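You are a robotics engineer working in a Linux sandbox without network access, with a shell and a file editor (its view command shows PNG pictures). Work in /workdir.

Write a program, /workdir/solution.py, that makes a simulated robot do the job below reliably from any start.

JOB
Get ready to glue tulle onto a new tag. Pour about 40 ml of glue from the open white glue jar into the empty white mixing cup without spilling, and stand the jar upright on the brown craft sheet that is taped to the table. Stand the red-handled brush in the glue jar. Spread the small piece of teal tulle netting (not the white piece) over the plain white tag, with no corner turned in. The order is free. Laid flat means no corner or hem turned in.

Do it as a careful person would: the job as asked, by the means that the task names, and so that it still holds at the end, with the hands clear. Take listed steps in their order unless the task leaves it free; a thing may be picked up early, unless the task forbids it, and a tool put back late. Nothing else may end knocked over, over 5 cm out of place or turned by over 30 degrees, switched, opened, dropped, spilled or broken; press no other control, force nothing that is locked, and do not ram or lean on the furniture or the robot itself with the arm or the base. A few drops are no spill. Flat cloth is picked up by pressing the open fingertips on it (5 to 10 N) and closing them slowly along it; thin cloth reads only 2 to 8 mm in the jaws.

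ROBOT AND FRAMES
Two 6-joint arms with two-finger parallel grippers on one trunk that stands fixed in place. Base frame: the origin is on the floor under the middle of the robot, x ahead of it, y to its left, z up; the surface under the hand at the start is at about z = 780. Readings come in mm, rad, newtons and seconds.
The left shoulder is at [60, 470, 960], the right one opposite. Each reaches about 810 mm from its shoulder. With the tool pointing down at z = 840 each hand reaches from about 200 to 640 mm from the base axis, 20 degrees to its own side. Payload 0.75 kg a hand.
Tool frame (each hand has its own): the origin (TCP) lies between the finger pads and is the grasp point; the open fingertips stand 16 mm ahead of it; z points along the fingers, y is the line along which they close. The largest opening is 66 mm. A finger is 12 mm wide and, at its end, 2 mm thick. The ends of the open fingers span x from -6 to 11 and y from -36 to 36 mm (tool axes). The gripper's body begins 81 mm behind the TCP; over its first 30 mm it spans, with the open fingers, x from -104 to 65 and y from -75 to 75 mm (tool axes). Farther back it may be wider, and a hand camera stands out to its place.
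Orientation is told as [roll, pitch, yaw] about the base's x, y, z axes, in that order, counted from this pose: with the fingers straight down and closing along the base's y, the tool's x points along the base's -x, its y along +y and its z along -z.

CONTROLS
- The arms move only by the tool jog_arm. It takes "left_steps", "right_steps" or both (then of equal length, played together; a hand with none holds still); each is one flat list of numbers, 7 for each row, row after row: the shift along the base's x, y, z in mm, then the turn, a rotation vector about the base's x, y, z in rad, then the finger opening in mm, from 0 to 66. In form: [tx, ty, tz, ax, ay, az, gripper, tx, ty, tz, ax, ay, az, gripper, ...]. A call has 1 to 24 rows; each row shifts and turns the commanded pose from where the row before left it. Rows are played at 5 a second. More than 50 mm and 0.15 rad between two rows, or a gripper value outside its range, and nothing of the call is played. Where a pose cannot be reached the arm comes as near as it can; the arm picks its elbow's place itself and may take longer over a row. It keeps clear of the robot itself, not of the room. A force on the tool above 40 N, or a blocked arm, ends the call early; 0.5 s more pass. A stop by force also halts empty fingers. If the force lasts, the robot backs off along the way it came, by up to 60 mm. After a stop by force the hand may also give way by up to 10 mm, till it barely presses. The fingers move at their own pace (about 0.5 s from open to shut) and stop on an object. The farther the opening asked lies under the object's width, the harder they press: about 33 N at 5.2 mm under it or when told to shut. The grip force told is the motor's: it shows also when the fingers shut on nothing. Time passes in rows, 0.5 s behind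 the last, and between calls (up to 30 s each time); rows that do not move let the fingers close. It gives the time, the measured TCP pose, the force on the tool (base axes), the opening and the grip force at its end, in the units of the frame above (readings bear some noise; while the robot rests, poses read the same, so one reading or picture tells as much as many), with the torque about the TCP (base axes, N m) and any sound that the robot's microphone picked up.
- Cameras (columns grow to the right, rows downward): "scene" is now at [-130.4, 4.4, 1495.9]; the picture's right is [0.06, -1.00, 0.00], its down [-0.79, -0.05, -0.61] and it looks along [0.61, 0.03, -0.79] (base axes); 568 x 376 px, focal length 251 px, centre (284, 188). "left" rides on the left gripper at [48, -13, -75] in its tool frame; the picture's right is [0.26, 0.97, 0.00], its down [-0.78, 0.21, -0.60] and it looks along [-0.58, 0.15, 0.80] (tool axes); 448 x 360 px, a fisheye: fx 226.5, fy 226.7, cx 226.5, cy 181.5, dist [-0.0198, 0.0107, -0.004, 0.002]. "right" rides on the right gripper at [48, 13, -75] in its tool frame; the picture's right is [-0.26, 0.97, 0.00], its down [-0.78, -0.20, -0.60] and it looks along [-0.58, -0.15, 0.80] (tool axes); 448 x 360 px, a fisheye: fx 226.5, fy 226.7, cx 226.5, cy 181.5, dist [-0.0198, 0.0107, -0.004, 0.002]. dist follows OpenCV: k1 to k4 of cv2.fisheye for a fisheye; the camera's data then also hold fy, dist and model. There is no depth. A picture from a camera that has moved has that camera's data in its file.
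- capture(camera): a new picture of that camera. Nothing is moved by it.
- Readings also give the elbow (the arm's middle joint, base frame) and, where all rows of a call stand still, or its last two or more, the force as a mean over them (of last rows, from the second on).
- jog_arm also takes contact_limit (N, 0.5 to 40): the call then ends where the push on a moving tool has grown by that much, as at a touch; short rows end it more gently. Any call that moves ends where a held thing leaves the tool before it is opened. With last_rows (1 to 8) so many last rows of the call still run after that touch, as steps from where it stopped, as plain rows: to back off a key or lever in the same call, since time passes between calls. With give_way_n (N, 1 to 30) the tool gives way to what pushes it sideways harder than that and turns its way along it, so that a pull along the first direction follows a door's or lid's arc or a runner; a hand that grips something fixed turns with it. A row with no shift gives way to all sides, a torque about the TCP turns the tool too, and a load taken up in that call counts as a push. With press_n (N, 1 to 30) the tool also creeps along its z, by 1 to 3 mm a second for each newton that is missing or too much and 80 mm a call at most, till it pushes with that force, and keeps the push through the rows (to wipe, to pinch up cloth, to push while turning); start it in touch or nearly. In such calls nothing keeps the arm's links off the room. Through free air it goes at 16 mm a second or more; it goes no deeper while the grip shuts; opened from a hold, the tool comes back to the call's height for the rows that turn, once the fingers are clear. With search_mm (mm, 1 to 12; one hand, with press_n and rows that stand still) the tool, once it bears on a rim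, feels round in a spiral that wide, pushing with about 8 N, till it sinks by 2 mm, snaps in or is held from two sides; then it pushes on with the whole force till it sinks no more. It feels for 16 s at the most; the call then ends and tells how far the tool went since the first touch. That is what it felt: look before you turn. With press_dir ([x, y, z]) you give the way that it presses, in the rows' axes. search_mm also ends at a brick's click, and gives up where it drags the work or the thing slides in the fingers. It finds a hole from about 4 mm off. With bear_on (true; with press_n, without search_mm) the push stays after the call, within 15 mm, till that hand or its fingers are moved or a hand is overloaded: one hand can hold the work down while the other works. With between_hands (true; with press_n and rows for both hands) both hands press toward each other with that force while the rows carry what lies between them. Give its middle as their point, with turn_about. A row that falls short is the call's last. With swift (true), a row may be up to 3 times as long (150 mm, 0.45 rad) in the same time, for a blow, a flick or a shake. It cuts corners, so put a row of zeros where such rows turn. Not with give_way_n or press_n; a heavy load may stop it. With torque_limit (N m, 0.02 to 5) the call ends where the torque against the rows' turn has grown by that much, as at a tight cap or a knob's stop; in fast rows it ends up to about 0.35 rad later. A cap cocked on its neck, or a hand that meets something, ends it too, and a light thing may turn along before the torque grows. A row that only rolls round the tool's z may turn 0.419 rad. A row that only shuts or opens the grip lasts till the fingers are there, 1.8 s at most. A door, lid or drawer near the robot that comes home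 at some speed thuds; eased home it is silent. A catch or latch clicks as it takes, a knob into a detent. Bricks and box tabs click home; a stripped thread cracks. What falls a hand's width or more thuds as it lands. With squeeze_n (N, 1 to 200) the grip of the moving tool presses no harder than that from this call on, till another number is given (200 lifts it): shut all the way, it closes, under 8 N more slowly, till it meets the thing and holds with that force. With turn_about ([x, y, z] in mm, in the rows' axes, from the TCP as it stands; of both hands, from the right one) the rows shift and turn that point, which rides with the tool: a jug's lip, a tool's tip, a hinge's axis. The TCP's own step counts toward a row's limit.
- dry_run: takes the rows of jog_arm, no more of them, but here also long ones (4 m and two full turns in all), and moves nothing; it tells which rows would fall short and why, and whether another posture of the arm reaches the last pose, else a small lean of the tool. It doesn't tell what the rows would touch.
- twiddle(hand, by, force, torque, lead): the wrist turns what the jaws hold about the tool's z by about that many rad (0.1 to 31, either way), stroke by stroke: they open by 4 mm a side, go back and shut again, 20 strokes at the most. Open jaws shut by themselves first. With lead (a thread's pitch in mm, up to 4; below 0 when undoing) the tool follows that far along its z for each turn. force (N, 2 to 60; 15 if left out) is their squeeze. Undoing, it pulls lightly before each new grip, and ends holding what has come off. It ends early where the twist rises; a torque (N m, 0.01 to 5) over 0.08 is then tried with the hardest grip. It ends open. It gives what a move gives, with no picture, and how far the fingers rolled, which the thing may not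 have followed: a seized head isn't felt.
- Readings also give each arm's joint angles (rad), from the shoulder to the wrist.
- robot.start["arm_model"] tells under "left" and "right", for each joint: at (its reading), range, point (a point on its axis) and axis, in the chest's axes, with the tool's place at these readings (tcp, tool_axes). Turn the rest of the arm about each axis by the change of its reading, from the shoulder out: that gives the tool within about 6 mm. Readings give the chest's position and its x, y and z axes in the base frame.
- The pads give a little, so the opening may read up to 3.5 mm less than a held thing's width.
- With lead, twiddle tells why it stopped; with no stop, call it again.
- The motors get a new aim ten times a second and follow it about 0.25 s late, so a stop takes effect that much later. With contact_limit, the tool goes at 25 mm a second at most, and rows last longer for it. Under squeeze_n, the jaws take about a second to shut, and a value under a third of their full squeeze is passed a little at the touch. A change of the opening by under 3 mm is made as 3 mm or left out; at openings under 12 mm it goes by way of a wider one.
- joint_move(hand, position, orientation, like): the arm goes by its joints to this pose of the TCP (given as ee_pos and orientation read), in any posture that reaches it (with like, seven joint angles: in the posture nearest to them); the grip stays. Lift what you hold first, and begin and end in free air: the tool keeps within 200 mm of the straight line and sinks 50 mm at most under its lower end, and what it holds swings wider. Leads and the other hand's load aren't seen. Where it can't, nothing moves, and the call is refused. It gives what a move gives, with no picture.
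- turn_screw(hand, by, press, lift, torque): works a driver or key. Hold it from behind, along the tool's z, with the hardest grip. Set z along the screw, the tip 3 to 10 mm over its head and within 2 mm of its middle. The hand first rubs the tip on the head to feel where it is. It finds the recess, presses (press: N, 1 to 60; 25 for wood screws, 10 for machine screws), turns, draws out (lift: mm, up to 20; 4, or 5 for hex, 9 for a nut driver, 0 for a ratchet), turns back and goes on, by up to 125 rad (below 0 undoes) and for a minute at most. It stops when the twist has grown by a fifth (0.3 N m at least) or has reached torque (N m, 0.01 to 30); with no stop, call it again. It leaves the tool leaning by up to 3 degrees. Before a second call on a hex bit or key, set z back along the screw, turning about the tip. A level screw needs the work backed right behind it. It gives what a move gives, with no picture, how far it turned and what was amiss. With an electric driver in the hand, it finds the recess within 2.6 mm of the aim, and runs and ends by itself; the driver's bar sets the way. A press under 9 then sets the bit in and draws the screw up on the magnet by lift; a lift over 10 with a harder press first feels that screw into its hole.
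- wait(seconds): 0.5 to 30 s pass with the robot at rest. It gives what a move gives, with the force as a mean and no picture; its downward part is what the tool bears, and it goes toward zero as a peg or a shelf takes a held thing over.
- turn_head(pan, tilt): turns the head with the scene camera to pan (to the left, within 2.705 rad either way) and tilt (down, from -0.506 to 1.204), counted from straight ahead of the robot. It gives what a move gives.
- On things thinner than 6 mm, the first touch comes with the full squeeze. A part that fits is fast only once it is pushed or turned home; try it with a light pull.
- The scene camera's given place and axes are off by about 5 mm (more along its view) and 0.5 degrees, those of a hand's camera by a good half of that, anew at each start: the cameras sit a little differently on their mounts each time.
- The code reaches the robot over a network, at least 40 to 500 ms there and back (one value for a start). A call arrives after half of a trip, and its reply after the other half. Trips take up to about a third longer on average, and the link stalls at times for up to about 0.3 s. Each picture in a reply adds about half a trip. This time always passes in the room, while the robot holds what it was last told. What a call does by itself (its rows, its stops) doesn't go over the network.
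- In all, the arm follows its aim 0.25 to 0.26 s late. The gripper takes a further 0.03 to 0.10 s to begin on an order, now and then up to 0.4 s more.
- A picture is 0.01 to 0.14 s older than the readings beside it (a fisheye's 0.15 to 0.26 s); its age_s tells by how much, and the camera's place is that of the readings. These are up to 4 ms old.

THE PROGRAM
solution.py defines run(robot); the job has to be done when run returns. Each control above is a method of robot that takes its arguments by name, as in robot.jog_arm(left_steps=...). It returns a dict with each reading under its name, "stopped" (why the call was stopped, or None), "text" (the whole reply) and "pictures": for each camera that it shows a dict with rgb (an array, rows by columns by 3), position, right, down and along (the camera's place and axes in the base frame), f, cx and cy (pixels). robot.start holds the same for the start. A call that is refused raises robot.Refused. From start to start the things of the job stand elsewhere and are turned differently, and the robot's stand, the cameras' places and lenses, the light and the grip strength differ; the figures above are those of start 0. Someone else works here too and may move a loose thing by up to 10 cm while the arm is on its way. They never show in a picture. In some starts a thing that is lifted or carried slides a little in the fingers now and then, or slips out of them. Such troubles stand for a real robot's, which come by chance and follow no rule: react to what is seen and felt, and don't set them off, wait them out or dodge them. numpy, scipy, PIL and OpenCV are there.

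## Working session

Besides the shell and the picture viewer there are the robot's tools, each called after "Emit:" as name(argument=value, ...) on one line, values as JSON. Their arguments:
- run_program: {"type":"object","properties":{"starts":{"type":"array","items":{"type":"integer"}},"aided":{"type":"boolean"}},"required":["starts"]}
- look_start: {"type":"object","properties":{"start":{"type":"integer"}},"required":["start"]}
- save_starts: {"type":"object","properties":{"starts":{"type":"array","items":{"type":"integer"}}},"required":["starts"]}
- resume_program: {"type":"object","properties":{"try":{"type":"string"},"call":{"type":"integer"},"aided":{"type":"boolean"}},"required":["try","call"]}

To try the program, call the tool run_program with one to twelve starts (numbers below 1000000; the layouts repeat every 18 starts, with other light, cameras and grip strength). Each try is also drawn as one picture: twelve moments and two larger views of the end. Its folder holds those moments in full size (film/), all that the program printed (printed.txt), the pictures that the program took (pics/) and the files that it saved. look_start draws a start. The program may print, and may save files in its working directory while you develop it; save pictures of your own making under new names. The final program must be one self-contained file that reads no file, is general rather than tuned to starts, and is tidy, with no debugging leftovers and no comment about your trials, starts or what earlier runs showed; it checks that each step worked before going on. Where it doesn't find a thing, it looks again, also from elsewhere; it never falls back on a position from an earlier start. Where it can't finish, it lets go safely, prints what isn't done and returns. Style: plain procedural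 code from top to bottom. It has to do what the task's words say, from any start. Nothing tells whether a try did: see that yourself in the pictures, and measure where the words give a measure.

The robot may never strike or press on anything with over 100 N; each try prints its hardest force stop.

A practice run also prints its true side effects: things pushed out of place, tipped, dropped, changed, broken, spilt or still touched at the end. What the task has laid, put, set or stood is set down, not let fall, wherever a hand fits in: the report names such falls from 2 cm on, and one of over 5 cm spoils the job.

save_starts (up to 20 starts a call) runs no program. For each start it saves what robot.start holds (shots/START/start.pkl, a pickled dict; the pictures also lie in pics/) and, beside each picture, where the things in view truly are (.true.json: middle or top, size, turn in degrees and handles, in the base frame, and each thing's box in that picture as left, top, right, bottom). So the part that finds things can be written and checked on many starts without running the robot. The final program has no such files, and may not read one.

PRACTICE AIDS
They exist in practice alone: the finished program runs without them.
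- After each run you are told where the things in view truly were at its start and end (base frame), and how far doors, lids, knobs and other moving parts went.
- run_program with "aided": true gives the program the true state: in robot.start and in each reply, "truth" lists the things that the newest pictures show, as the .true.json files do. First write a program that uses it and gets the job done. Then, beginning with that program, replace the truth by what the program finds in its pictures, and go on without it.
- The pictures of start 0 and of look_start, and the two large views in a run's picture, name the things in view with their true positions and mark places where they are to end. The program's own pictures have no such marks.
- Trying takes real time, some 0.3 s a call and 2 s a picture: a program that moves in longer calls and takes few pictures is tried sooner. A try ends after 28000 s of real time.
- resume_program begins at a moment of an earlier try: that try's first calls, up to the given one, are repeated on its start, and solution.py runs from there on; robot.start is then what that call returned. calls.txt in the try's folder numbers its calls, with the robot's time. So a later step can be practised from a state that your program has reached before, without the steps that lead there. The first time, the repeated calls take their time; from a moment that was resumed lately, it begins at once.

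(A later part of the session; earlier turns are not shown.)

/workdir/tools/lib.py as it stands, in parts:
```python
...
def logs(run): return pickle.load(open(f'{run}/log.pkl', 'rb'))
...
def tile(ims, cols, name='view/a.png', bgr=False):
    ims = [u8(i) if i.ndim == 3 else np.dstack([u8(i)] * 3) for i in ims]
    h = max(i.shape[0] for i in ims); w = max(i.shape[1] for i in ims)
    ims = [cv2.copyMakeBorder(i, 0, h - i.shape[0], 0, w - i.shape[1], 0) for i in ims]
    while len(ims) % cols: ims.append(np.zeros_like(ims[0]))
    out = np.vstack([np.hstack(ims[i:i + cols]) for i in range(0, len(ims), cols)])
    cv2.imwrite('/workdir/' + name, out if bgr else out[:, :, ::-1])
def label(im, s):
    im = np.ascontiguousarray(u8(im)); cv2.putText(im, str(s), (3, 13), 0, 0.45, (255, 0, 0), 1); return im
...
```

Emit:
run_program(starts=[20,21,22,23,26,27,29,33,34,35], aided=true)

```text
start 20: the program ran to its end; ended at 37 s after 27 calls; force stops 0; side effects: none; picture: runs/018_start20/film.png
truly, at the start (base frame, mm): glue jar middle [502.0, 291.0, 822.0], turned -167.0 degrees; mixing cup middle [491.0, 174.0, 805.0], turned 109.0 degrees; craft sheet top [740.0, 70.0, 780.0], turned -90.0 degrees; glue brush middle [338.0, -55.0, 785.0], turned -90.0 degrees; tulle piece middle [490.0, -51.0, 783.0], its own corners [[450.0, -20.0, 780.0], [461.0, -92.0, 781.0], [530.0, -84.0, 781.0], [518.0, -9.0, 782.0]], 99% lying open; white chipboard tag top [451.0, 74.0, 781.0], turned -76.0 degrees; white chipboard tag middle [451.0, 74.0, 781.0], turned -76.0 degrees; brown chipboard tag middle [650.0, 430.0, 781.0], turned -87.0 degrees; tulle piece middle [688.0, 291.0, 783.0], its own corners [[625.0, 336.0, 781.0], [628.0, 238.0, 781.0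], [750.0, 238.0, 781.0], [747.0, 345.0, 782.0]], 92% lying open
truly, at the end (base frame, mm): glue jar middle [502.0, 291.0, 822.0], turned -167.0 degrees; mixing cup middle [491.0, 174.0, 805.0], turned 109.0 degrees; craft sheet top [740.0, 70.0, 780.0], turned -90.0 degrees; glue brush middle [338.0, -55.0, 785.0], turned -90.0 degrees; tulle piece middle [490.0, -51.0, 783.0], its own corners [[450.0, -20.0, 780.0], [461.0, -92.0, 781.0], [530.0, -84.0, 781.0], [518.0, -9.0, 782.0]], 99% lying open; white chipboard tag top [451.0, 74.0, 781.0], turned -76.0 degrees; tulle piece middle [688.0, 291.0, 783.0], its own corners [[625.0, 336.0, 781.0], [628.0, 238.0, 781.0], [750.0, 238.0, 781.0], [747.0, 345.0, 782.0]], 92% lying open; brown chipboard tag middle [650.0, 430.0, 781.0], turned -87.0 degrees; white chipboard tag middle [451.0, 74.0, 781.0], turned -76.0 degrees; decorated tag middle [735.0, 49.0, 792.0], turned -87.0 degrees; heat tool middle [647.0, -479.0, 805.0], turned -65.0 degrees

start 21: the program ran to its end; ended at 33 s after 27 calls; force stops 0; side effects: none; picture: runs/018_start21/film.png
truly, at the start (base frame, mm): glue jar middle [483.0, 422.0, 822.0], turned -56.0 degrees; mixing cup middle [300.0, 343.0, 805.0], turned -153.0 degrees; craft sheet top [690.0, -30.0, 780.0], turned -90.0 degrees; glue brush middle [288.0, -155.0, 785.0], turned -90.0 degrees; tulle piece middle [440.0, -151.0, 783.0], its own corners [[400.0, -120.0, 780.0], [411.0, -192.0, 781.0], [480.0, -184.0, 781.0], [468.0, -109.0, 782.0]], 99% lying open; white chipboard tag top [353.0, 182.0, 781.0], turned 12.0 degrees; white chipboard tag middle [353.0, 182.0, 781.0], turned 12.0 degrees; grey chipboard tag middle [600.0, 530.0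, 781.0], turned -88.0 degrees; brown chipboard tag middle [600.0, 330.0, 781.0], turned -87.0 degrees; embosser lever middle [668.0, 720.0, 862.0], turned to -28.0 degrees (shut -28.0, open 0.0)
truly, at the end (base frame, mm): glue jar middle [483.0, 422.0, 822.0], turned -56.0 degrees; mixing cup middle [300.0, 343.0, 805.0], turned -153.0 degrees; craft sheet top [690.0, -30.0, 780.0], turned -90.0 degrees; glue brush middle [288.0, -155.0, 785.0], turned -90.0 degrees; tulle piece middle [440.0, -151.0, 783.0], its own corners [[400.0, -120.0, 780.0], [411.0, -192.0, 781.0], [480.0, -184.0, 781.0], [468.0, -109.0, 782.0]], 99% lying open; white chipboard tag top [353.0, 182.0, 781.0], turned 12.0 degrees; brown chipboard tag middle [600.0, 330.0, 781.0], turned -87.0 degrees; grey chipboard tag middle [600.0, 530.0, 781.0], turned -88.0 degrees; thanks stamp middle [740.0, 425.0, 793.0], turned -93.0 degrees; dream stamp middle [750.0, 335.0, 793.0], turned -84.0 degrees; sepia ink pad lid middle [755.0, 530.0, 794.0], turned -90.0 degrees; tulle piece middle [638.0, 191.0, 783.0], its own corners [[575.0, 236.0, 781.0], [578.0, 138.0, 781.0], [700.0, 138.0, 781.0], [697.0, 245.0, 782.0]], 92% lying open; white chipboard tag middle [353.0, 182.0, 781.0], turned 12.0 degrees; sepia ink pad middle [755.0, 530.0, 787.0], turned -90.0 degrees; heat tool middle [597.0, -579.0, 805.0], turned -65.0 degrees; navy ink pad lid middle [845.0, 370.0, 794.0], turned -90.0 degrees
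truly, parts that move: embosser lever turns from -28 (shut) to 0 (open) degrees: -28 at the start, -28 to -28 on the way, -28 at the end

start 22: the program ran to its end; ended at 34 s after 27 calls; force stops 0; side effects: none; picture: runs/018_start22/film.png
truly, at the start (base frame, mm): glue jar middle [504.0, 298.0, 822.0], turned 94.0 degrees; mixing cup middle [361.0, 402.0, 805.0], turned -118.0 degrees; craft sheet top [740.0, 70.0, 780.0], turned -90.0 degrees; glue brush middle [338.0, -55.0, 785.0], turned -90.0 degrees; tulle piece middle [490.0, -51.0, 783.0], its own corners [[450.0, -20.0, 780.0], [461.0, -92.0, 781.0], [530.0, -84.0, 781.0], [518.0, -9.0, 782.0]], 99% lying open; white chipboard tag top [472.0, 180.0, 781.0], turned 93.0 degrees; white chipboard tag middle [472.0, 180.0, 781.0], turned 93.0 degrees
truly, at the end (base frame, mm): glue jar middle [504.0, 298.0, 822.0], turned 94.0 degrees; mixing cup middle [361.0, 402.0, 805.0], turned -118.0 degrees; craft sheet top [740.0, 70.0, 780.0], turned -90.0 degrees; glue brush middle [338.0, -55.0, 785.0], turned -90.0 degrees; tulle piece middle [490.0, -51.0, 783.0], its own corners [[450.0, -20.0, 780.0], [461.0, -92.0, 781.0], [530.0, -84.0, 781.0], [518.0, -9.0, 782.0]], 99% lying open; white chipboard tag top [472.0, 180.0, 781.0], turned 93.0 degrees; white chipboard tag middle [472.0, 180.0, 781.0], turned 93.0 degrees; tulle piece middle [688.0, 291.0, 783.0], its own corners [[625.0, 336.0, 781.0], [628.0, 239.0, 781.0], [750.0, 238.0, 781.0], [747.0, 345.0, 782.0]], 92% lying open; brown chipboard tag middle [650.0, 430.0, 781.0], turned -87.0 degrees; decorated tag middle [735.0, 49.0, 792.0], turned -87.0 degrees; heat tool middle [647.0, -479.0, 805.0],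 turned -65.0 degrees

start 23: the program ran to its end; ended at 35 s after 27 calls; force stops 0; side effects: none; picture: runs/018_start23/film.png
truly, at the start (base frame, mm): glue jar middle [394.0, 213.0, 822.0], turned -102.0 degrees; mixing cup middle [351.0, 367.0, 805.0], turned 166.0 degrees; craft sheet top [740.0, 120.0, 780.0], turned -90.0 degrees; glue brush middle [338.0, -5.0, 785.0], turned -90.0 degrees; tulle piece middle [490.0, -1.0, 783.0], its own corners [[450.0, 30.0, 780.0], [461.0, -42.0, 781.0], [530.0, -34.0, 781.0], [518.0, 41.0, 782.0]], 99% lying open; white chipboard tag top [345.0, 95.0, 781.0], turned 15.0 degrees; white chipboard tag middle [345.0, 95.0, 781.0], turned 15.0 degrees; brown chipboard tag middle [650.0, 480.0, 781.0], turned -87.0 degrees; tulle piece middle [688.0, 341.0, 783.0], its own corners [[625.0, 386.0, 781.0], [628.0, 288.0, 781.0], [750.0, 288.0, 781.0], [747.0, 395.0, 782.0]], 92% lying open
truly, at the end (base frame, mm): glue jar middle [394.0, 213.0, 822.0], turned -102.0 degrees; mixing cup middle [351.0, 367.0, 805.0], turned 166.0 degrees; glue brush middle [338.0, -5.0, 785.0], turned -90.0 degrees; tulle piece middle [490.0, -1.0, 783.0], its own corners [[450.0, 30.0, 780.0], [461.0, -42.0, 781.0], [530.0, -34.0, 781.0], [518.0, 41.0, 782.0]], 99% lying open; white chipboard tag top [345.0, 95.0, 781.0], turned 15.0 degrees; white chipboard tag middle [345.0, 95.0, 781.0], turned 15.0 degrees; tulle piece middle [688.0, 341.0, 783.0], its own corners [[625.0, 386.0, 781.0], [628.0, 288.0, 781.0], [750.0, 288.0, 781.0], [747.0, 395.0, 782.0]], 92% lying open; heat tool middle [647.0, -429.0, 805.0], turned -65.0 degrees; decorated tag middle [736.0, 99.0, 792.0], turned -87.0 degrees

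start 26: the program crashed; ended at 20 s after 15 calls; force stops 0; side effects: none; picture: runs/018_start26/film.png
truly, at the start (base frame, mm): glue jar middle [487.0, 345.0, 822.0], turned 70.0 degrees; mixing cup middle [320.0, 322.0, 805.0], turned -117.0 degrees; craft sheet top [740.0, 120.0, 780.0], turned -90.0 degrees; glue brush middle [338.0, -5.0, 785.0], turned -90.0 degrees; tulle piece middle [490.0, -1.0, 783.0], its own corners [[450.0, 30.0, 780.0], [461.0, -42.0, 781.0], [530.0, -34.0, 781.0], [518.0, 41.0, 782.0]], 99% lying open; white chipboard tag top [419.0, 120.0, 781.0], turned -44.0 degrees; heat tool middle [647.0, -429.0, 805.0], turned -65.0 degrees; brown chipboard tag middle [650.0, 480.0, 781.0], turned -87.0 degrees; sponge middle [765.0, -430.0, 796.0]
truly, at the end (base frame, mm): craft sheet top [740.0, 120.0, 780.0], turned -90.0 degrees; glue brush middle [338.0, -5.0, 785.0], turned -90.0 degrees; tulle piece middle [490.0, -1.0, 783.0], its own corners [[450.0, 30.0, 780.0], [461.0, -42.0, 781.0], [530.0, -34.0, 781.0], [518.0, 41.0, 782.0]], 99% lying open; white chipboard tag top [419.0, 120.0, 781.0], turned -44.0 degrees; white chipboard tag middle [419.0, 120.0, 781.0], turned -44.0 degrees; paper towel middle [689.0, -149.0, 782.0], its own corners [[661.0, -66.0, 782.0], [611.0, -188.0, 781.0], [718.0, -232.0, 780.0], [768.0, -110.0, 781.0]], 100% lying open; decorated tag middle [735.0, 99.0, 792.0], turned -87.0 degrees; heat tool middle [647.0, -429.0, 805.0], turned -65.0 degrees
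Traceback (most recent call last):
  File "solution.py", line 326, in run
    trial(robot)
    ~~~~~^^^^^^^
  File "solution.py", line 355, in trial
    p = np.array(T[n]['centre']); over(robot, h, p, 220, bearing(h, p), tag)
                 ~^^^
KeyError: 'white chipboard tag'

start 27: the program ran to its end; ended at 39 s after 27 calls; force stops 0; side effects: none; picture: runs/018_start27/film.png
truly, at the start (base frame, mm): glue jar middle [499.0, 396.0, 822.0], turned -91.0 degrees; mixing cup middle [348.0, 353.0, 805.0], turned -27.0 degrees; craft sheet top [740.0, 70.0, 780.0], turned -90.0 degrees; glue brush middle [338.0, -55.0, 785.0], turned -90.0 degrees; tulle piece middle [490.0, -51.0, 783.0], its own corners [[450.0, -20.0, 780.0], [461.0, -92.0, 781.0], [530.0, -84.0, 781.0], [518.0, -9.0, 782.0]], 99% lying open; white chipboard tag top [455.0, 140.0, 781.0], turned -141.0 degrees; white chipboard tag middle [455.0, 140.0, 781.0], turned -141.0 degrees
truly, at the end (base frame, mm): glue jar middle [499.0, 396.0, 822.0], turned -91.0 degrees; mixing cup middle [348.0, 353.0, 805.0], turned -27.0 degrees; craft sheet top [740.0, 70.0, 780.0], turned -90.0 degrees; glue brush middle [338.0, -55.0, 785.0], turned -90.0 degrees; tulle piece middle [490.0, -51.0, 783.0], its own corners [[450.0, -20.0, 780.0], [461.0, -92.0, 781.0], [530.0, -84.0, 781.0], [518.0, -9.0, 782.0]], 99% lying open; white chipboard tag top [455.0, 140.0, 781.0], turned -141.0 degrees; brown chipboard tag middle [650.0, 430.0, 781.0], turned -87.0 degrees; tulle piece middle [688.0, 291.0, 783.0], its own corners [[625.0, 336.0, 781.0], [628.0, 239.0, 781.0], [750.0, 238.0, 781.0], [747.0, 345.0, 782.0]], 92% lying open; white chipboard tag middle [455.0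, 140.0, 781.0], turned -141.0 degrees; dream stamp middle [800.0, 435.0, 793.0], turned -84.0 degrees; heat tool middle [647.0, -479.0, 805.0], turned -65.0 degrees
truly, parts that move: heat tool switch slides from 0 (shut) to 10 (open) mm: 0 at the start, 0 to 0 on the way, 0 at the end

start 29: the program ran to its end; ended at 32 s after 27 calls; force stops 0; side effects: none; picture: runs/018_start29/film.png
truly, at the start (base frame, mm): glue jar middle [423.0, 470.0, 822.0], turned 128.0 degrees; mixing cup middle [271.0, 485.0, 805.0], turned -111.0 degrees; craft sheet top [690.0, -30.0, 780.0], turned -90.0 degrees; glue brush middle [288.0, -155.0, 785.0], turned -90.0 degrees; tulle piece middle [440.0, -151.0, 783.0], its own corners [[400.0, -120.0, 780.0], [411.0, -192.0, 781.0], [480.0, -184.0, 781.0], [468.0, -109.0, 782.0]], 99% lying open; white chipboard tag top [352.0, 313.0, 781.0], turned 139.0 degrees; heat tool switch middle [602.0, -590.0, 834.0], slid to 0.0 (shut 0.0, open 10.0); heat tool middle [597.0, -579.0, 805.0], turned -65.0 degrees; white chipboard tag middle [352.0, 313.0, 781.0], turned 139.0 degrees; paper towel middle [639.0, -299.0, 782.0], its own corners [[611.0, -216.0, 782.0], [561.0, -338.0, 781.0], [668.0, -382.0, 780.0], [718.0, -260.0, 781.0]], 100% lying open; sponge middle [715.0, -580.0, 796.0]; grey chipboard tag middle [600.0, 530.0, 781.0], turned -88.0 degrees; brown chipboard tag middle [600.0, 330.0, 781.0], turned -87.0 degrees
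truly, at the end (base frame, mm): glue jar middle [423.0, 470.0, 822.0], turned 128.0 degrees; mixing cup middle [271.0, 485.0, 805.0], turned -111.0 degrees; craft sheet top [690.0, -30.0, 780.0], turned -90.0 degrees; glue brush middle [288.0, -155.0, 785.0], turned -90.0 degrees; tulle piece middle [440.0, -151.0, 783.0], its own corners [[400.0, -120.0, 780.0], [411.0, -192.0, 781.0], [480.0, -184.0, 781.0], [468.0, -109.0, 782.0]], 99% lying open; white chipboard tag top [352.0, 313.0, 781.0], turned 139.0 degrees; white chipboard tag middle [352.0, 313.0, 781.0], turned 139.0 degrees; grey chipboard tag middle [600.0, 530.0, 781.0], turned -88.0 degrees; brown chipboard tag middle [600.0, 330.0, 781.0], turned -87.0 degrees; heat tool middle [597.0, -579.0, 805.0], turned -65.0 degrees; thanks stamp middle [740.0, 425.0, 793.0], turned -93.0 degrees; sepia ink pad lid middle [755.0, 530.0, 794.0], turned -90.0 degrees; sepia ink pad middle [755.0, 530.0, 787.0], turned -90.0 degrees; dream stamp middle [750.0, 335.0, 793.0], turned -84.0 degrees; tulle piece middle [638.0, 191.0, 783.0], its own corners [[575.0, 236.0, 781.0], [578.0, 139.0, 781.0], [700.0, 138.0, 781.0], [697.0, 245.0, 782.0]], 92% lying open
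truly, parts that move: heat tool switch slides from 0 (shut) to 10 (open) mm: 0 at the start, 0 to 0 on the way, 0 at the end; embosser lever turns from -28 (shut) to 0 (open) degrees: -28 at the start, -28 to -28 on the way, -28 at the end

start 33: the program ran to its end; ended at 35 s after 27 calls; force stops 0; side effects: none; picture: runs/018_start33/film.png
truly, at the start (base frame, mm): glue jar middle [443.0, 182.0, 822.0], turned -88.0 degrees; mixing cup middle [287.0, 153.0, 805.0], turned 162.0 degrees; craft sheet top [690.0, 70.0, 780.0], turned -90.0 degrees; glue brush middle [288.0, -55.0, 785.0], turned -90.0 degrees; tulle piece middle [440.0, -51.0, 783.0], its own corners [[400.0, -20.0, 780.0], [411.0, -92.0, 781.0], [480.0, -84.0, 781.0], [468.0, -9.0, 782.0]], 99% lying open; white chipboard tag top [450.0, 74.0, 782.0], turned 105.0 degrees; white chipboard tag middle [450.0, 74.0, 781.0], turned 105.0 degrees; brown chipboard tag middle [600.0, 430.0, 781.0], turned -87.0 degrees; tulle piece middle [638.0, 291.0, 783.0], its own corners [[575.0, 336.0, 781.0], [578.0, 238.0, 781.0], [700.0, 238.0, 781.0], [697.0, 345.0, 782.0]], 92% lying open; dream stamp middle [750.0, 435.0, 793.0], turned -84.0 degrees
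truly, at the end (base frame, mm): glue jar middle [443.0, 182.0, 822.0], turned -88.0 degrees; mixing cup middle [287.0, 153.0, 805.0], turned 162.0 degrees; craft sheet top [690.0, 70.0, 780.0], turned -90.0 degrees; glue brush middle [288.0, -55.0, 785.0], turned -90.0 degrees; tulle piece middle [440.0, -51.0, 783.0], its own corners [[400.0, -20.0, 780.0], [411.0, -92.0, 781.0], [480.0, -84.0, 781.0], [468.0, -9.0, 782.0]], 99% lying open; white chipboard tag top [450.0, 74.0, 782.0], turned 105.0 degrees; white chipboard tag middle [450.0, 74.0, 781.0], turned 105.0 degrees; tulle piece middle [638.0, 291.0, 783.0], its own corners [[575.0, 336.0, 781.0], [578.0, 238.0, 781.0], [700.0, 238.0, 781.0], [697.0, 345.0, 782.0]], 92% lying open; decorated tag middle [685.0, 49.0, 792.0], turned -87.0 degrees; heat tool middle [597.0, -479.0, 805.0], turned -65.0 degrees; brown chipboard tag middle [600.0, 430.0, 781.0], turned -87.0 degrees

start 34: the program ran to its end; ended at 33 s after 27 calls; force stops 0; side effects: none; picture: runs/018_start34/film.png
truly, at the start (base frame, mm): glue jar middle [463.0, 259.0, 822.0], turned 131.0 degrees; mixing cup middle [352.0, 231.0, 805.0], turned -17.0 degrees; craft sheet top [690.0, 120.0, 780.0], turned -90.0 degrees; glue brush middle [288.0, -5.0, 785.0], turned -90.0 degrees; tulle piece middle [440.0, -1.0, 783.0], its own corners [[400.0, 30.0, 780.0], [411.0, -42.0, 781.0], [480.0, -34.0, 781.0], [468.0, 41.0, 782.0]], 99% lying open; white chipboard tag top [342.0, 116.0, 781.0], turned -80.0 degrees; white chipboard tag middle [342.0, 116.0, 781.0], turned -80.0 degrees; tulle piece middle [638.0, 341.0, 783.0], its own corners [[575.0, 386.0, 781.0], [578.0, 288.0, 781.0], [700.0, 288.0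, 781.0], [697.0, 395.0, 782.0]], 92% lying open; brown chipboard tag middle [600.0, 480.0, 781.0], turned -87.0 degrees
truly, at the end (base frame, mm): glue jar middle [463.0, 259.0, 822.0], turned 131.0 degrees; mixing cup middle [352.0, 231.0, 805.0], turned -17.0 degrees; craft sheet top [690.0, 120.0, 780.0], turned -90.0 degrees; glue brush middle [288.0, -5.0, 785.0], turned -90.0 degrees; tulle piece middle [440.0, -1.0, 783.0], its own corners [[400.0, 30.0, 780.0], [411.0, -42.0, 781.0], [480.0, -34.0, 781.0], [468.0, 41.0, 782.0]], 99% lying open; white chipboard tag top [342.0, 116.0, 781.0], turned -80.0 degrees; tulle piece middle [638.0, 341.0, 783.0], its own corners [[575.0, 386.0, 781.0], [578.0, 288.0, 781.0], [700.0, 288.0, 781.0], [697.0, 395.0, 782.0]], 92% lying open; white chipboard tag middle [342.0, 116.0, 781.0], turned -80.0 degrees; decorated tag middle [686.0, 99.0, 792.0], turned -87.0 degrees; heat tool middle [597.0, -429.0, 805.0], turned -65.0 degrees
truly, parts that move: heat tool switch slides from 0 (shut) to 10 (open) mm: 0 at the start, 0 to 0 on the way, 0 at the end

start 35: the program ran to its end; ended at 42 s after 27 calls; force stops 0; side effects: none; picture: runs/018_start35/film.png
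truly, at the start (base frame, mm): glue jar middle [511.0, 201.0, 822.0], turned -153.0 degrees; mixing cup middle [330.0, 199.0, 805.0], turned 33.0 degrees; craft sheet top [740.0, 70.0, 780.0], turned -90.0 degrees; glue brush middle [338.0, -55.0, 785.0], turned -90.0 degrees; tulle piece middle [490.0, -51.0, 783.0], its own corners [[450.0, -20.0, 780.0], [461.0, -92.0, 781.0], [530.0, -84.0, 781.0], [518.0, -9.0, 782.0]], 99% lying open; white chipboard tag top [488.0, 69.0, 781.0], turned -179.0 degrees; white chipboard tag middle [488.0, 69.0, 781.0], turned -179.0 degrees
truly, at the end (base frame, mm): glue jar middle [511.0, 201.0, 822.0], turned -153.0 degrees; mixing cup middle [330.0, 199.0, 805.0], turned 33.0 degrees; craft sheet top [740.0, 70.0, 780.0], turned -90.0 degrees; glue brush middle [338.0, -55.0, 785.0], turned -90.0 degrees; tulle piece middle [490.0, -51.0, 783.0], its own corners [[450.0, -20.0, 780.0], [461.0, -92.0, 781.0], [530.0, -84.0, 781.0], [518.0, -9.0, 782.0]], 99% lying open; white chipboard tag top [488.0, 69.0, 781.0], turned -179.0 degrees; white chipboard tag middle [488.0, 69.0, 781.0], turned -179.0 degrees; tulle piece middle [688.0, 291.0, 783.0], its own corners [[625.0, 336.0, 781.0], [628.0, 238.0, 781.0], [750.0, 238.0, 781.0], [747.0, 345.0, 782.0]], 92% lying open; decorated tag middle [735.0, 49.0, 792.0], turned -87.0 degrees; brown chipboard tag middle [650.0, 430.0, 781.0], turned -87.0 degrees; heat tool middle [647.0, -479.0, 805.0], turned -65.0 degrees
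```

```bash
cd /workdir; cat > /tmp/v.py <<'E'
exec(open('/workdir/tools/lib.py').read())
ims=[]
for r in sorted(glob.glob('runs/018_*'))[:10]:
    L=logs(r); ims.append(label(L[1]['pic']['rgb'],r[-7:]))
tile([cv2.resize(i,None,fx=.8,fy=.8,interpolation=cv2.INTER_AREA) for i in ims],5)
E
python3 /tmp/v.py
```

```text
(no output)
```

View /workdir/view/a.png

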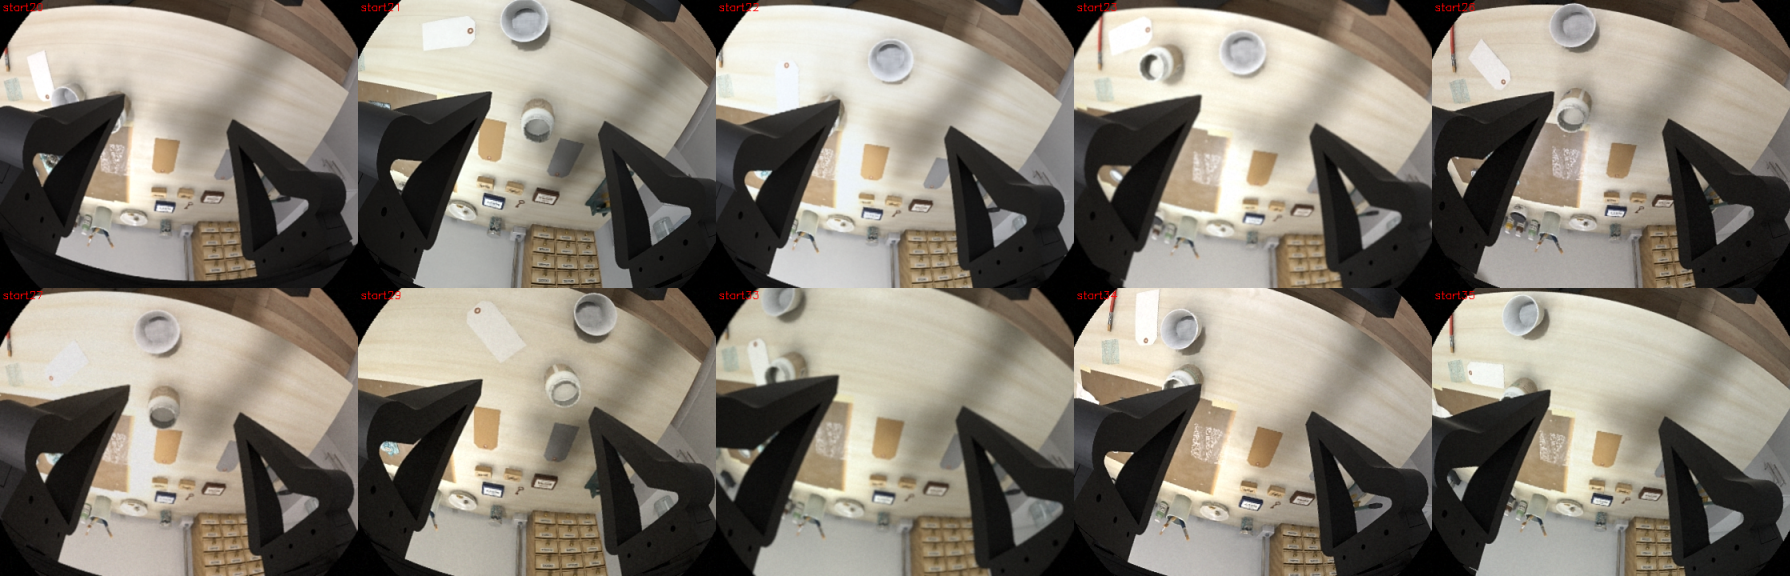

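```bash
cd /workdir && ls src tools && cat build.sh && cat src/00_head.py src/10_arm.py
```

```text
src:
00_head.py
10_arm.py
20_cam.py
30_rings.py
dev.py

tools:
ba.py
base.py
e1.py
e10.py
e11.py
e12.py
e13.py
e14.py
e15.py
e16.py
e2.py
e3.py
e4.py
e5.py
e6.py
e7.py
e8.py
e9.py
fitmodel.py
geo.py
kin.py
lib.py
mont.py
plot.py
sheet.py
showlog.py
#!/bin/bash
cd /workdir; cat src/[0-8]*.py src/dev.py $1 > solution.py
"""Pour 40 ml of glue, stand the jar on the craft sheet with the brush in it, spread the tulle on the tag."""
import cv2
import numpy as np
from scipy.ndimage import gaussian_filter1d
from scipy.optimize import least_squares
from scipy.spatial.transform import Rotation

TABLE = 780.0
CRUST_RADIUS = 24.0
UP = np.array([0.0, 0.0, 1.0])
STATE = {}


class Unfinished(Exception):
    """A step that can't be done; its text says why."""


# ---------------------------------------------------------------- arm geometry

SHOULDER = {'left': np.array([60.0, 470.0, 960.0]), 'right': np.array([60.0, -470.0, 960.0])}
JOINT_SIGN = {'left': np.array([-1, 1, 1, -1, 1, -1]), 'right': np.ones(6)}
UPPER_ARM, FOREARM, HAND = 305.9, 300.0, 199.8
ELBOW_OFFSET = np.arctan2(60.0, 300.0)
JOINT_LOW = np.array([-3.054, -1.815, 0.035, -3.054, -1.833, -3.054])
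JOINT_HIGH = np.array([3.054, 1.222, 3.107, 3.054, 2.199, 3.054])
JOINT_LAG = np.array([0.002, 0.012, 0.007, 0.001, 0.003, 0.003])
FINGERS_DOWN = np.diag([-1.0, 1.0, -1.0])


def rx(a):
    return np.array([[1, 0, 0], [0, np.cos(a), -np.sin(a)], [0, np.sin(a), np.cos(a)]])


def ry(a):
    return np.array([[np.cos(a), 0, np.sin(a)], [0, 1, 0], [-np.sin(a), 0, np.cos(a)]])


def rz(a):
    return np.array([[np.cos(a), -np.sin(a), 0], [np.sin(a), np.cos(a), 0], [0, 0, 1]])


def turn(vector):
    return Rotation.from_rotvec(vector).as_matrix()


def turn_of(matrix):
    return Rotation.from_matrix(matrix).as_rotvec()


def unit(v):
    return np.asarray(v, float) / np.linalg.norm(v)


def heading(angle):
    return np.array([np.cos(angle), np.sin(angle), 0.0])


def bearing(hand, point):
    """Direction of a point as seen from the shoulder."""
    return np.arctan2(point[1] - SHOULDER[hand][1], point[0] - SHOULDER[hand][0])


def attitude(azimuth, lean, roll=0.0):
    """Tool axes with the fingers leaning from the vertical toward an azimuth."""
    return rz(azimuth) @ ry(-lean) @ FINGERS_DOWN @ rz(roll)


def forward(hand, q):
    waist = rz(q[0])
    elbow = SHOULDER[hand] + UPPER_ARM * (waist @ ry(q[1] + ELBOW_OFFSET))[:, 2]
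    forearm = waist @ ry(q[1] + q[2] - np.pi / 2)
    axes = forearm @ rx(q[3]) @ ry(q[4]) @ rx(q[5]) @ ry(np.pi / 2)
    return elbow + FOREARM * forearm[:, 0] + HAND * axes[:, 2], axes


def inverse(hand, position, axes, near=None):
    """Joint angles for a pose (the wrist posture nearest to `near`), or None out of reach."""
    wrist = position - HAND * axes[:, 2] - SHOULDER[hand]
    span = np.linalg.norm(wrist)
    if not 60 < span < UPPER_ARM + FOREARM - 1:
        return None
    waist = np.arctan2(wrist[1], wrist[0])
    shoulder = (np.arctan2(np.hypot(wrist[0], wrist[1]), wrist[2]) - ELBOW_OFFSET
                - np.arccos((UPPER_ARM ** 2 + span ** 2 - FOREARM ** 2) / (2 * UPPER_ARM * span)))
    elbow = ELBOW_OFFSET + np.arccos((span ** 2 - UPPER_ARM ** 2 - FOREARM ** 2) / (2 * UPPER_ARM * FOREARM))
    w = (rz(waist) @ ry(shoulder + elbow - np.pi / 2)).T @ axes @ ry(-np.pi / 2)
    postures = [np.array([waist, shoulder, elbow, np.arctan2(s * w[1, 0], -s * w[2, 0]),
                          s * np.arccos(np.clip(w[0, 0], -1, 1)), np.arctan2(s * w[0, 1], s * w[0, 2])])
                for s in (1, -1)]
    return postures[0] if near is None else min(postures, key=lambda q: np.abs(q - near).sum())


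def line(start, end, step=24.0, twist=0.09):
    """Poses along the straight way between two poses, without the first."""
    shift, rotation = end[0] - start[0], turn_of(end[1] @ start[1].T)
    count = max(1, int(np.ceil(max(np.linalg.norm(shift) / step, np.linalg.norm(rotation) / twist))))
    return [(start[0] + shift * f, turn(rotation * f) @ start[1]) for f in np.arange(1, count + 1) / count]


# ---------------------------------------------------------------- moving

def reading(name):
    return np.array(STATE['reply'][name], float)


def pose(hand):
    return reading(hand + '_ee_pos'), Rotation.from_euler('xyz', reading(hand + '_orientation')).as_matrix() @ FINGERS_DOWN


def joints(hand):
    measured = np.delete(reading(hand + '_joint angles'), 2) * JOINT_SIGN[hand]
    exact = inverse(hand, *pose(hand), near=measured)
    return measured if exact is None or np.abs(exact - measured).max() > 0.03 else exact


def jog(robot, hand, rows, **options):
    """Play rows of shift and turn with the present grip; returns why they stopped, or None."""
    for first in range(0, len(rows), 24):
        steps = [float(v) for row in rows[first:first + 24] for v in (*row, STATE['grip'][hand])]
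        STATE['reply'] = robot.jog_arm(**{hand + '_steps': steps}, **options)
        if STATE['reply']['stopped']:
            break
    return STATE['reply']['stopped']


def follow(robot, hand, poses, **options):
    """Go through poses, leading each joint by the lag that its friction causes."""
    q, lag = joints(hand), STATE['lag'][hand]
    last, turning, rows = forward(hand, q + lag), q, []
    for position, axes in poses:
        q = inverse(hand, position, axes, near=q)
        if q is None:
            raise Unfinished('a pose is out of reach')
        moving = np.abs(q - turning) > 0.002
        lag = np.where(moving, np.sign(q - turning) * JOINT_LAG, lag)
        turning = np.where(moving, q, turning)
        for aim in line(last, forward(hand, q + lag), 48.0, 0.145):
            rows.append(np.r_[aim[0] - last[0], turn_of(aim[1] @ last[1].T)])
            last = aim
    STATE['lag'][hand] = lag
    return jog(robot, hand, rows, **options)


def move(robot, hand, position, axes, within=None, step=24.0, twist=0.09):
    """Go straight to a pose; with `within` (mm), correct until the readings are that near."""
    goal = np.array(position, float), axes
    stopped = follow(robot, hand, line(pose(hand), goal, step, twist))
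    for _ in range(4 if within else 0):
        now = pose(hand)
        if stopped or (np.linalg.norm(now[0] - goal[0]) < within and np.linalg.norm(turn_of(now[1] @ axes.T)) < 0.02):
            break
        stopped = follow(robot, hand, line(now, goal))
    return stopped


def grip(robot, hand, width, rows=2, **options):
    STATE['grip'][hand] = width
    jog(robot, hand, [np.zeros(6)] * rows, **options)
    return float(reading(hand + '_gripper_width'))


def touch_down(robot, hand, position, axes, step=3.0):
    """Go down to a pose that may lie under a surface; the soft joints take up the rest, which is returned (mm)."""
    follow(robot, hand, line(pose(hand), (position, axes), step) + [(position, axes)])
    q = joints(hand)
    short = pose(hand)[0][2] - position[2]
    if short > 3:
        STATE['lag'][hand] = STATE['lag'][hand] + inverse(hand, position, axes, near=q) - q
    return short


def work_fingers(robot, hand, widths):
    """Take the fingers through these openings, one in each row, with the arm still."""
    STATE['grip'][hand] = widths[-1]
    STATE['reply'] = robot.jog_arm(**{hand + '_steps': [float(v) for w in widths for v in (0, 0, 0, 0, 0, 0, w)]})
    return float(reading(hand + '_gripper_width'))
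```

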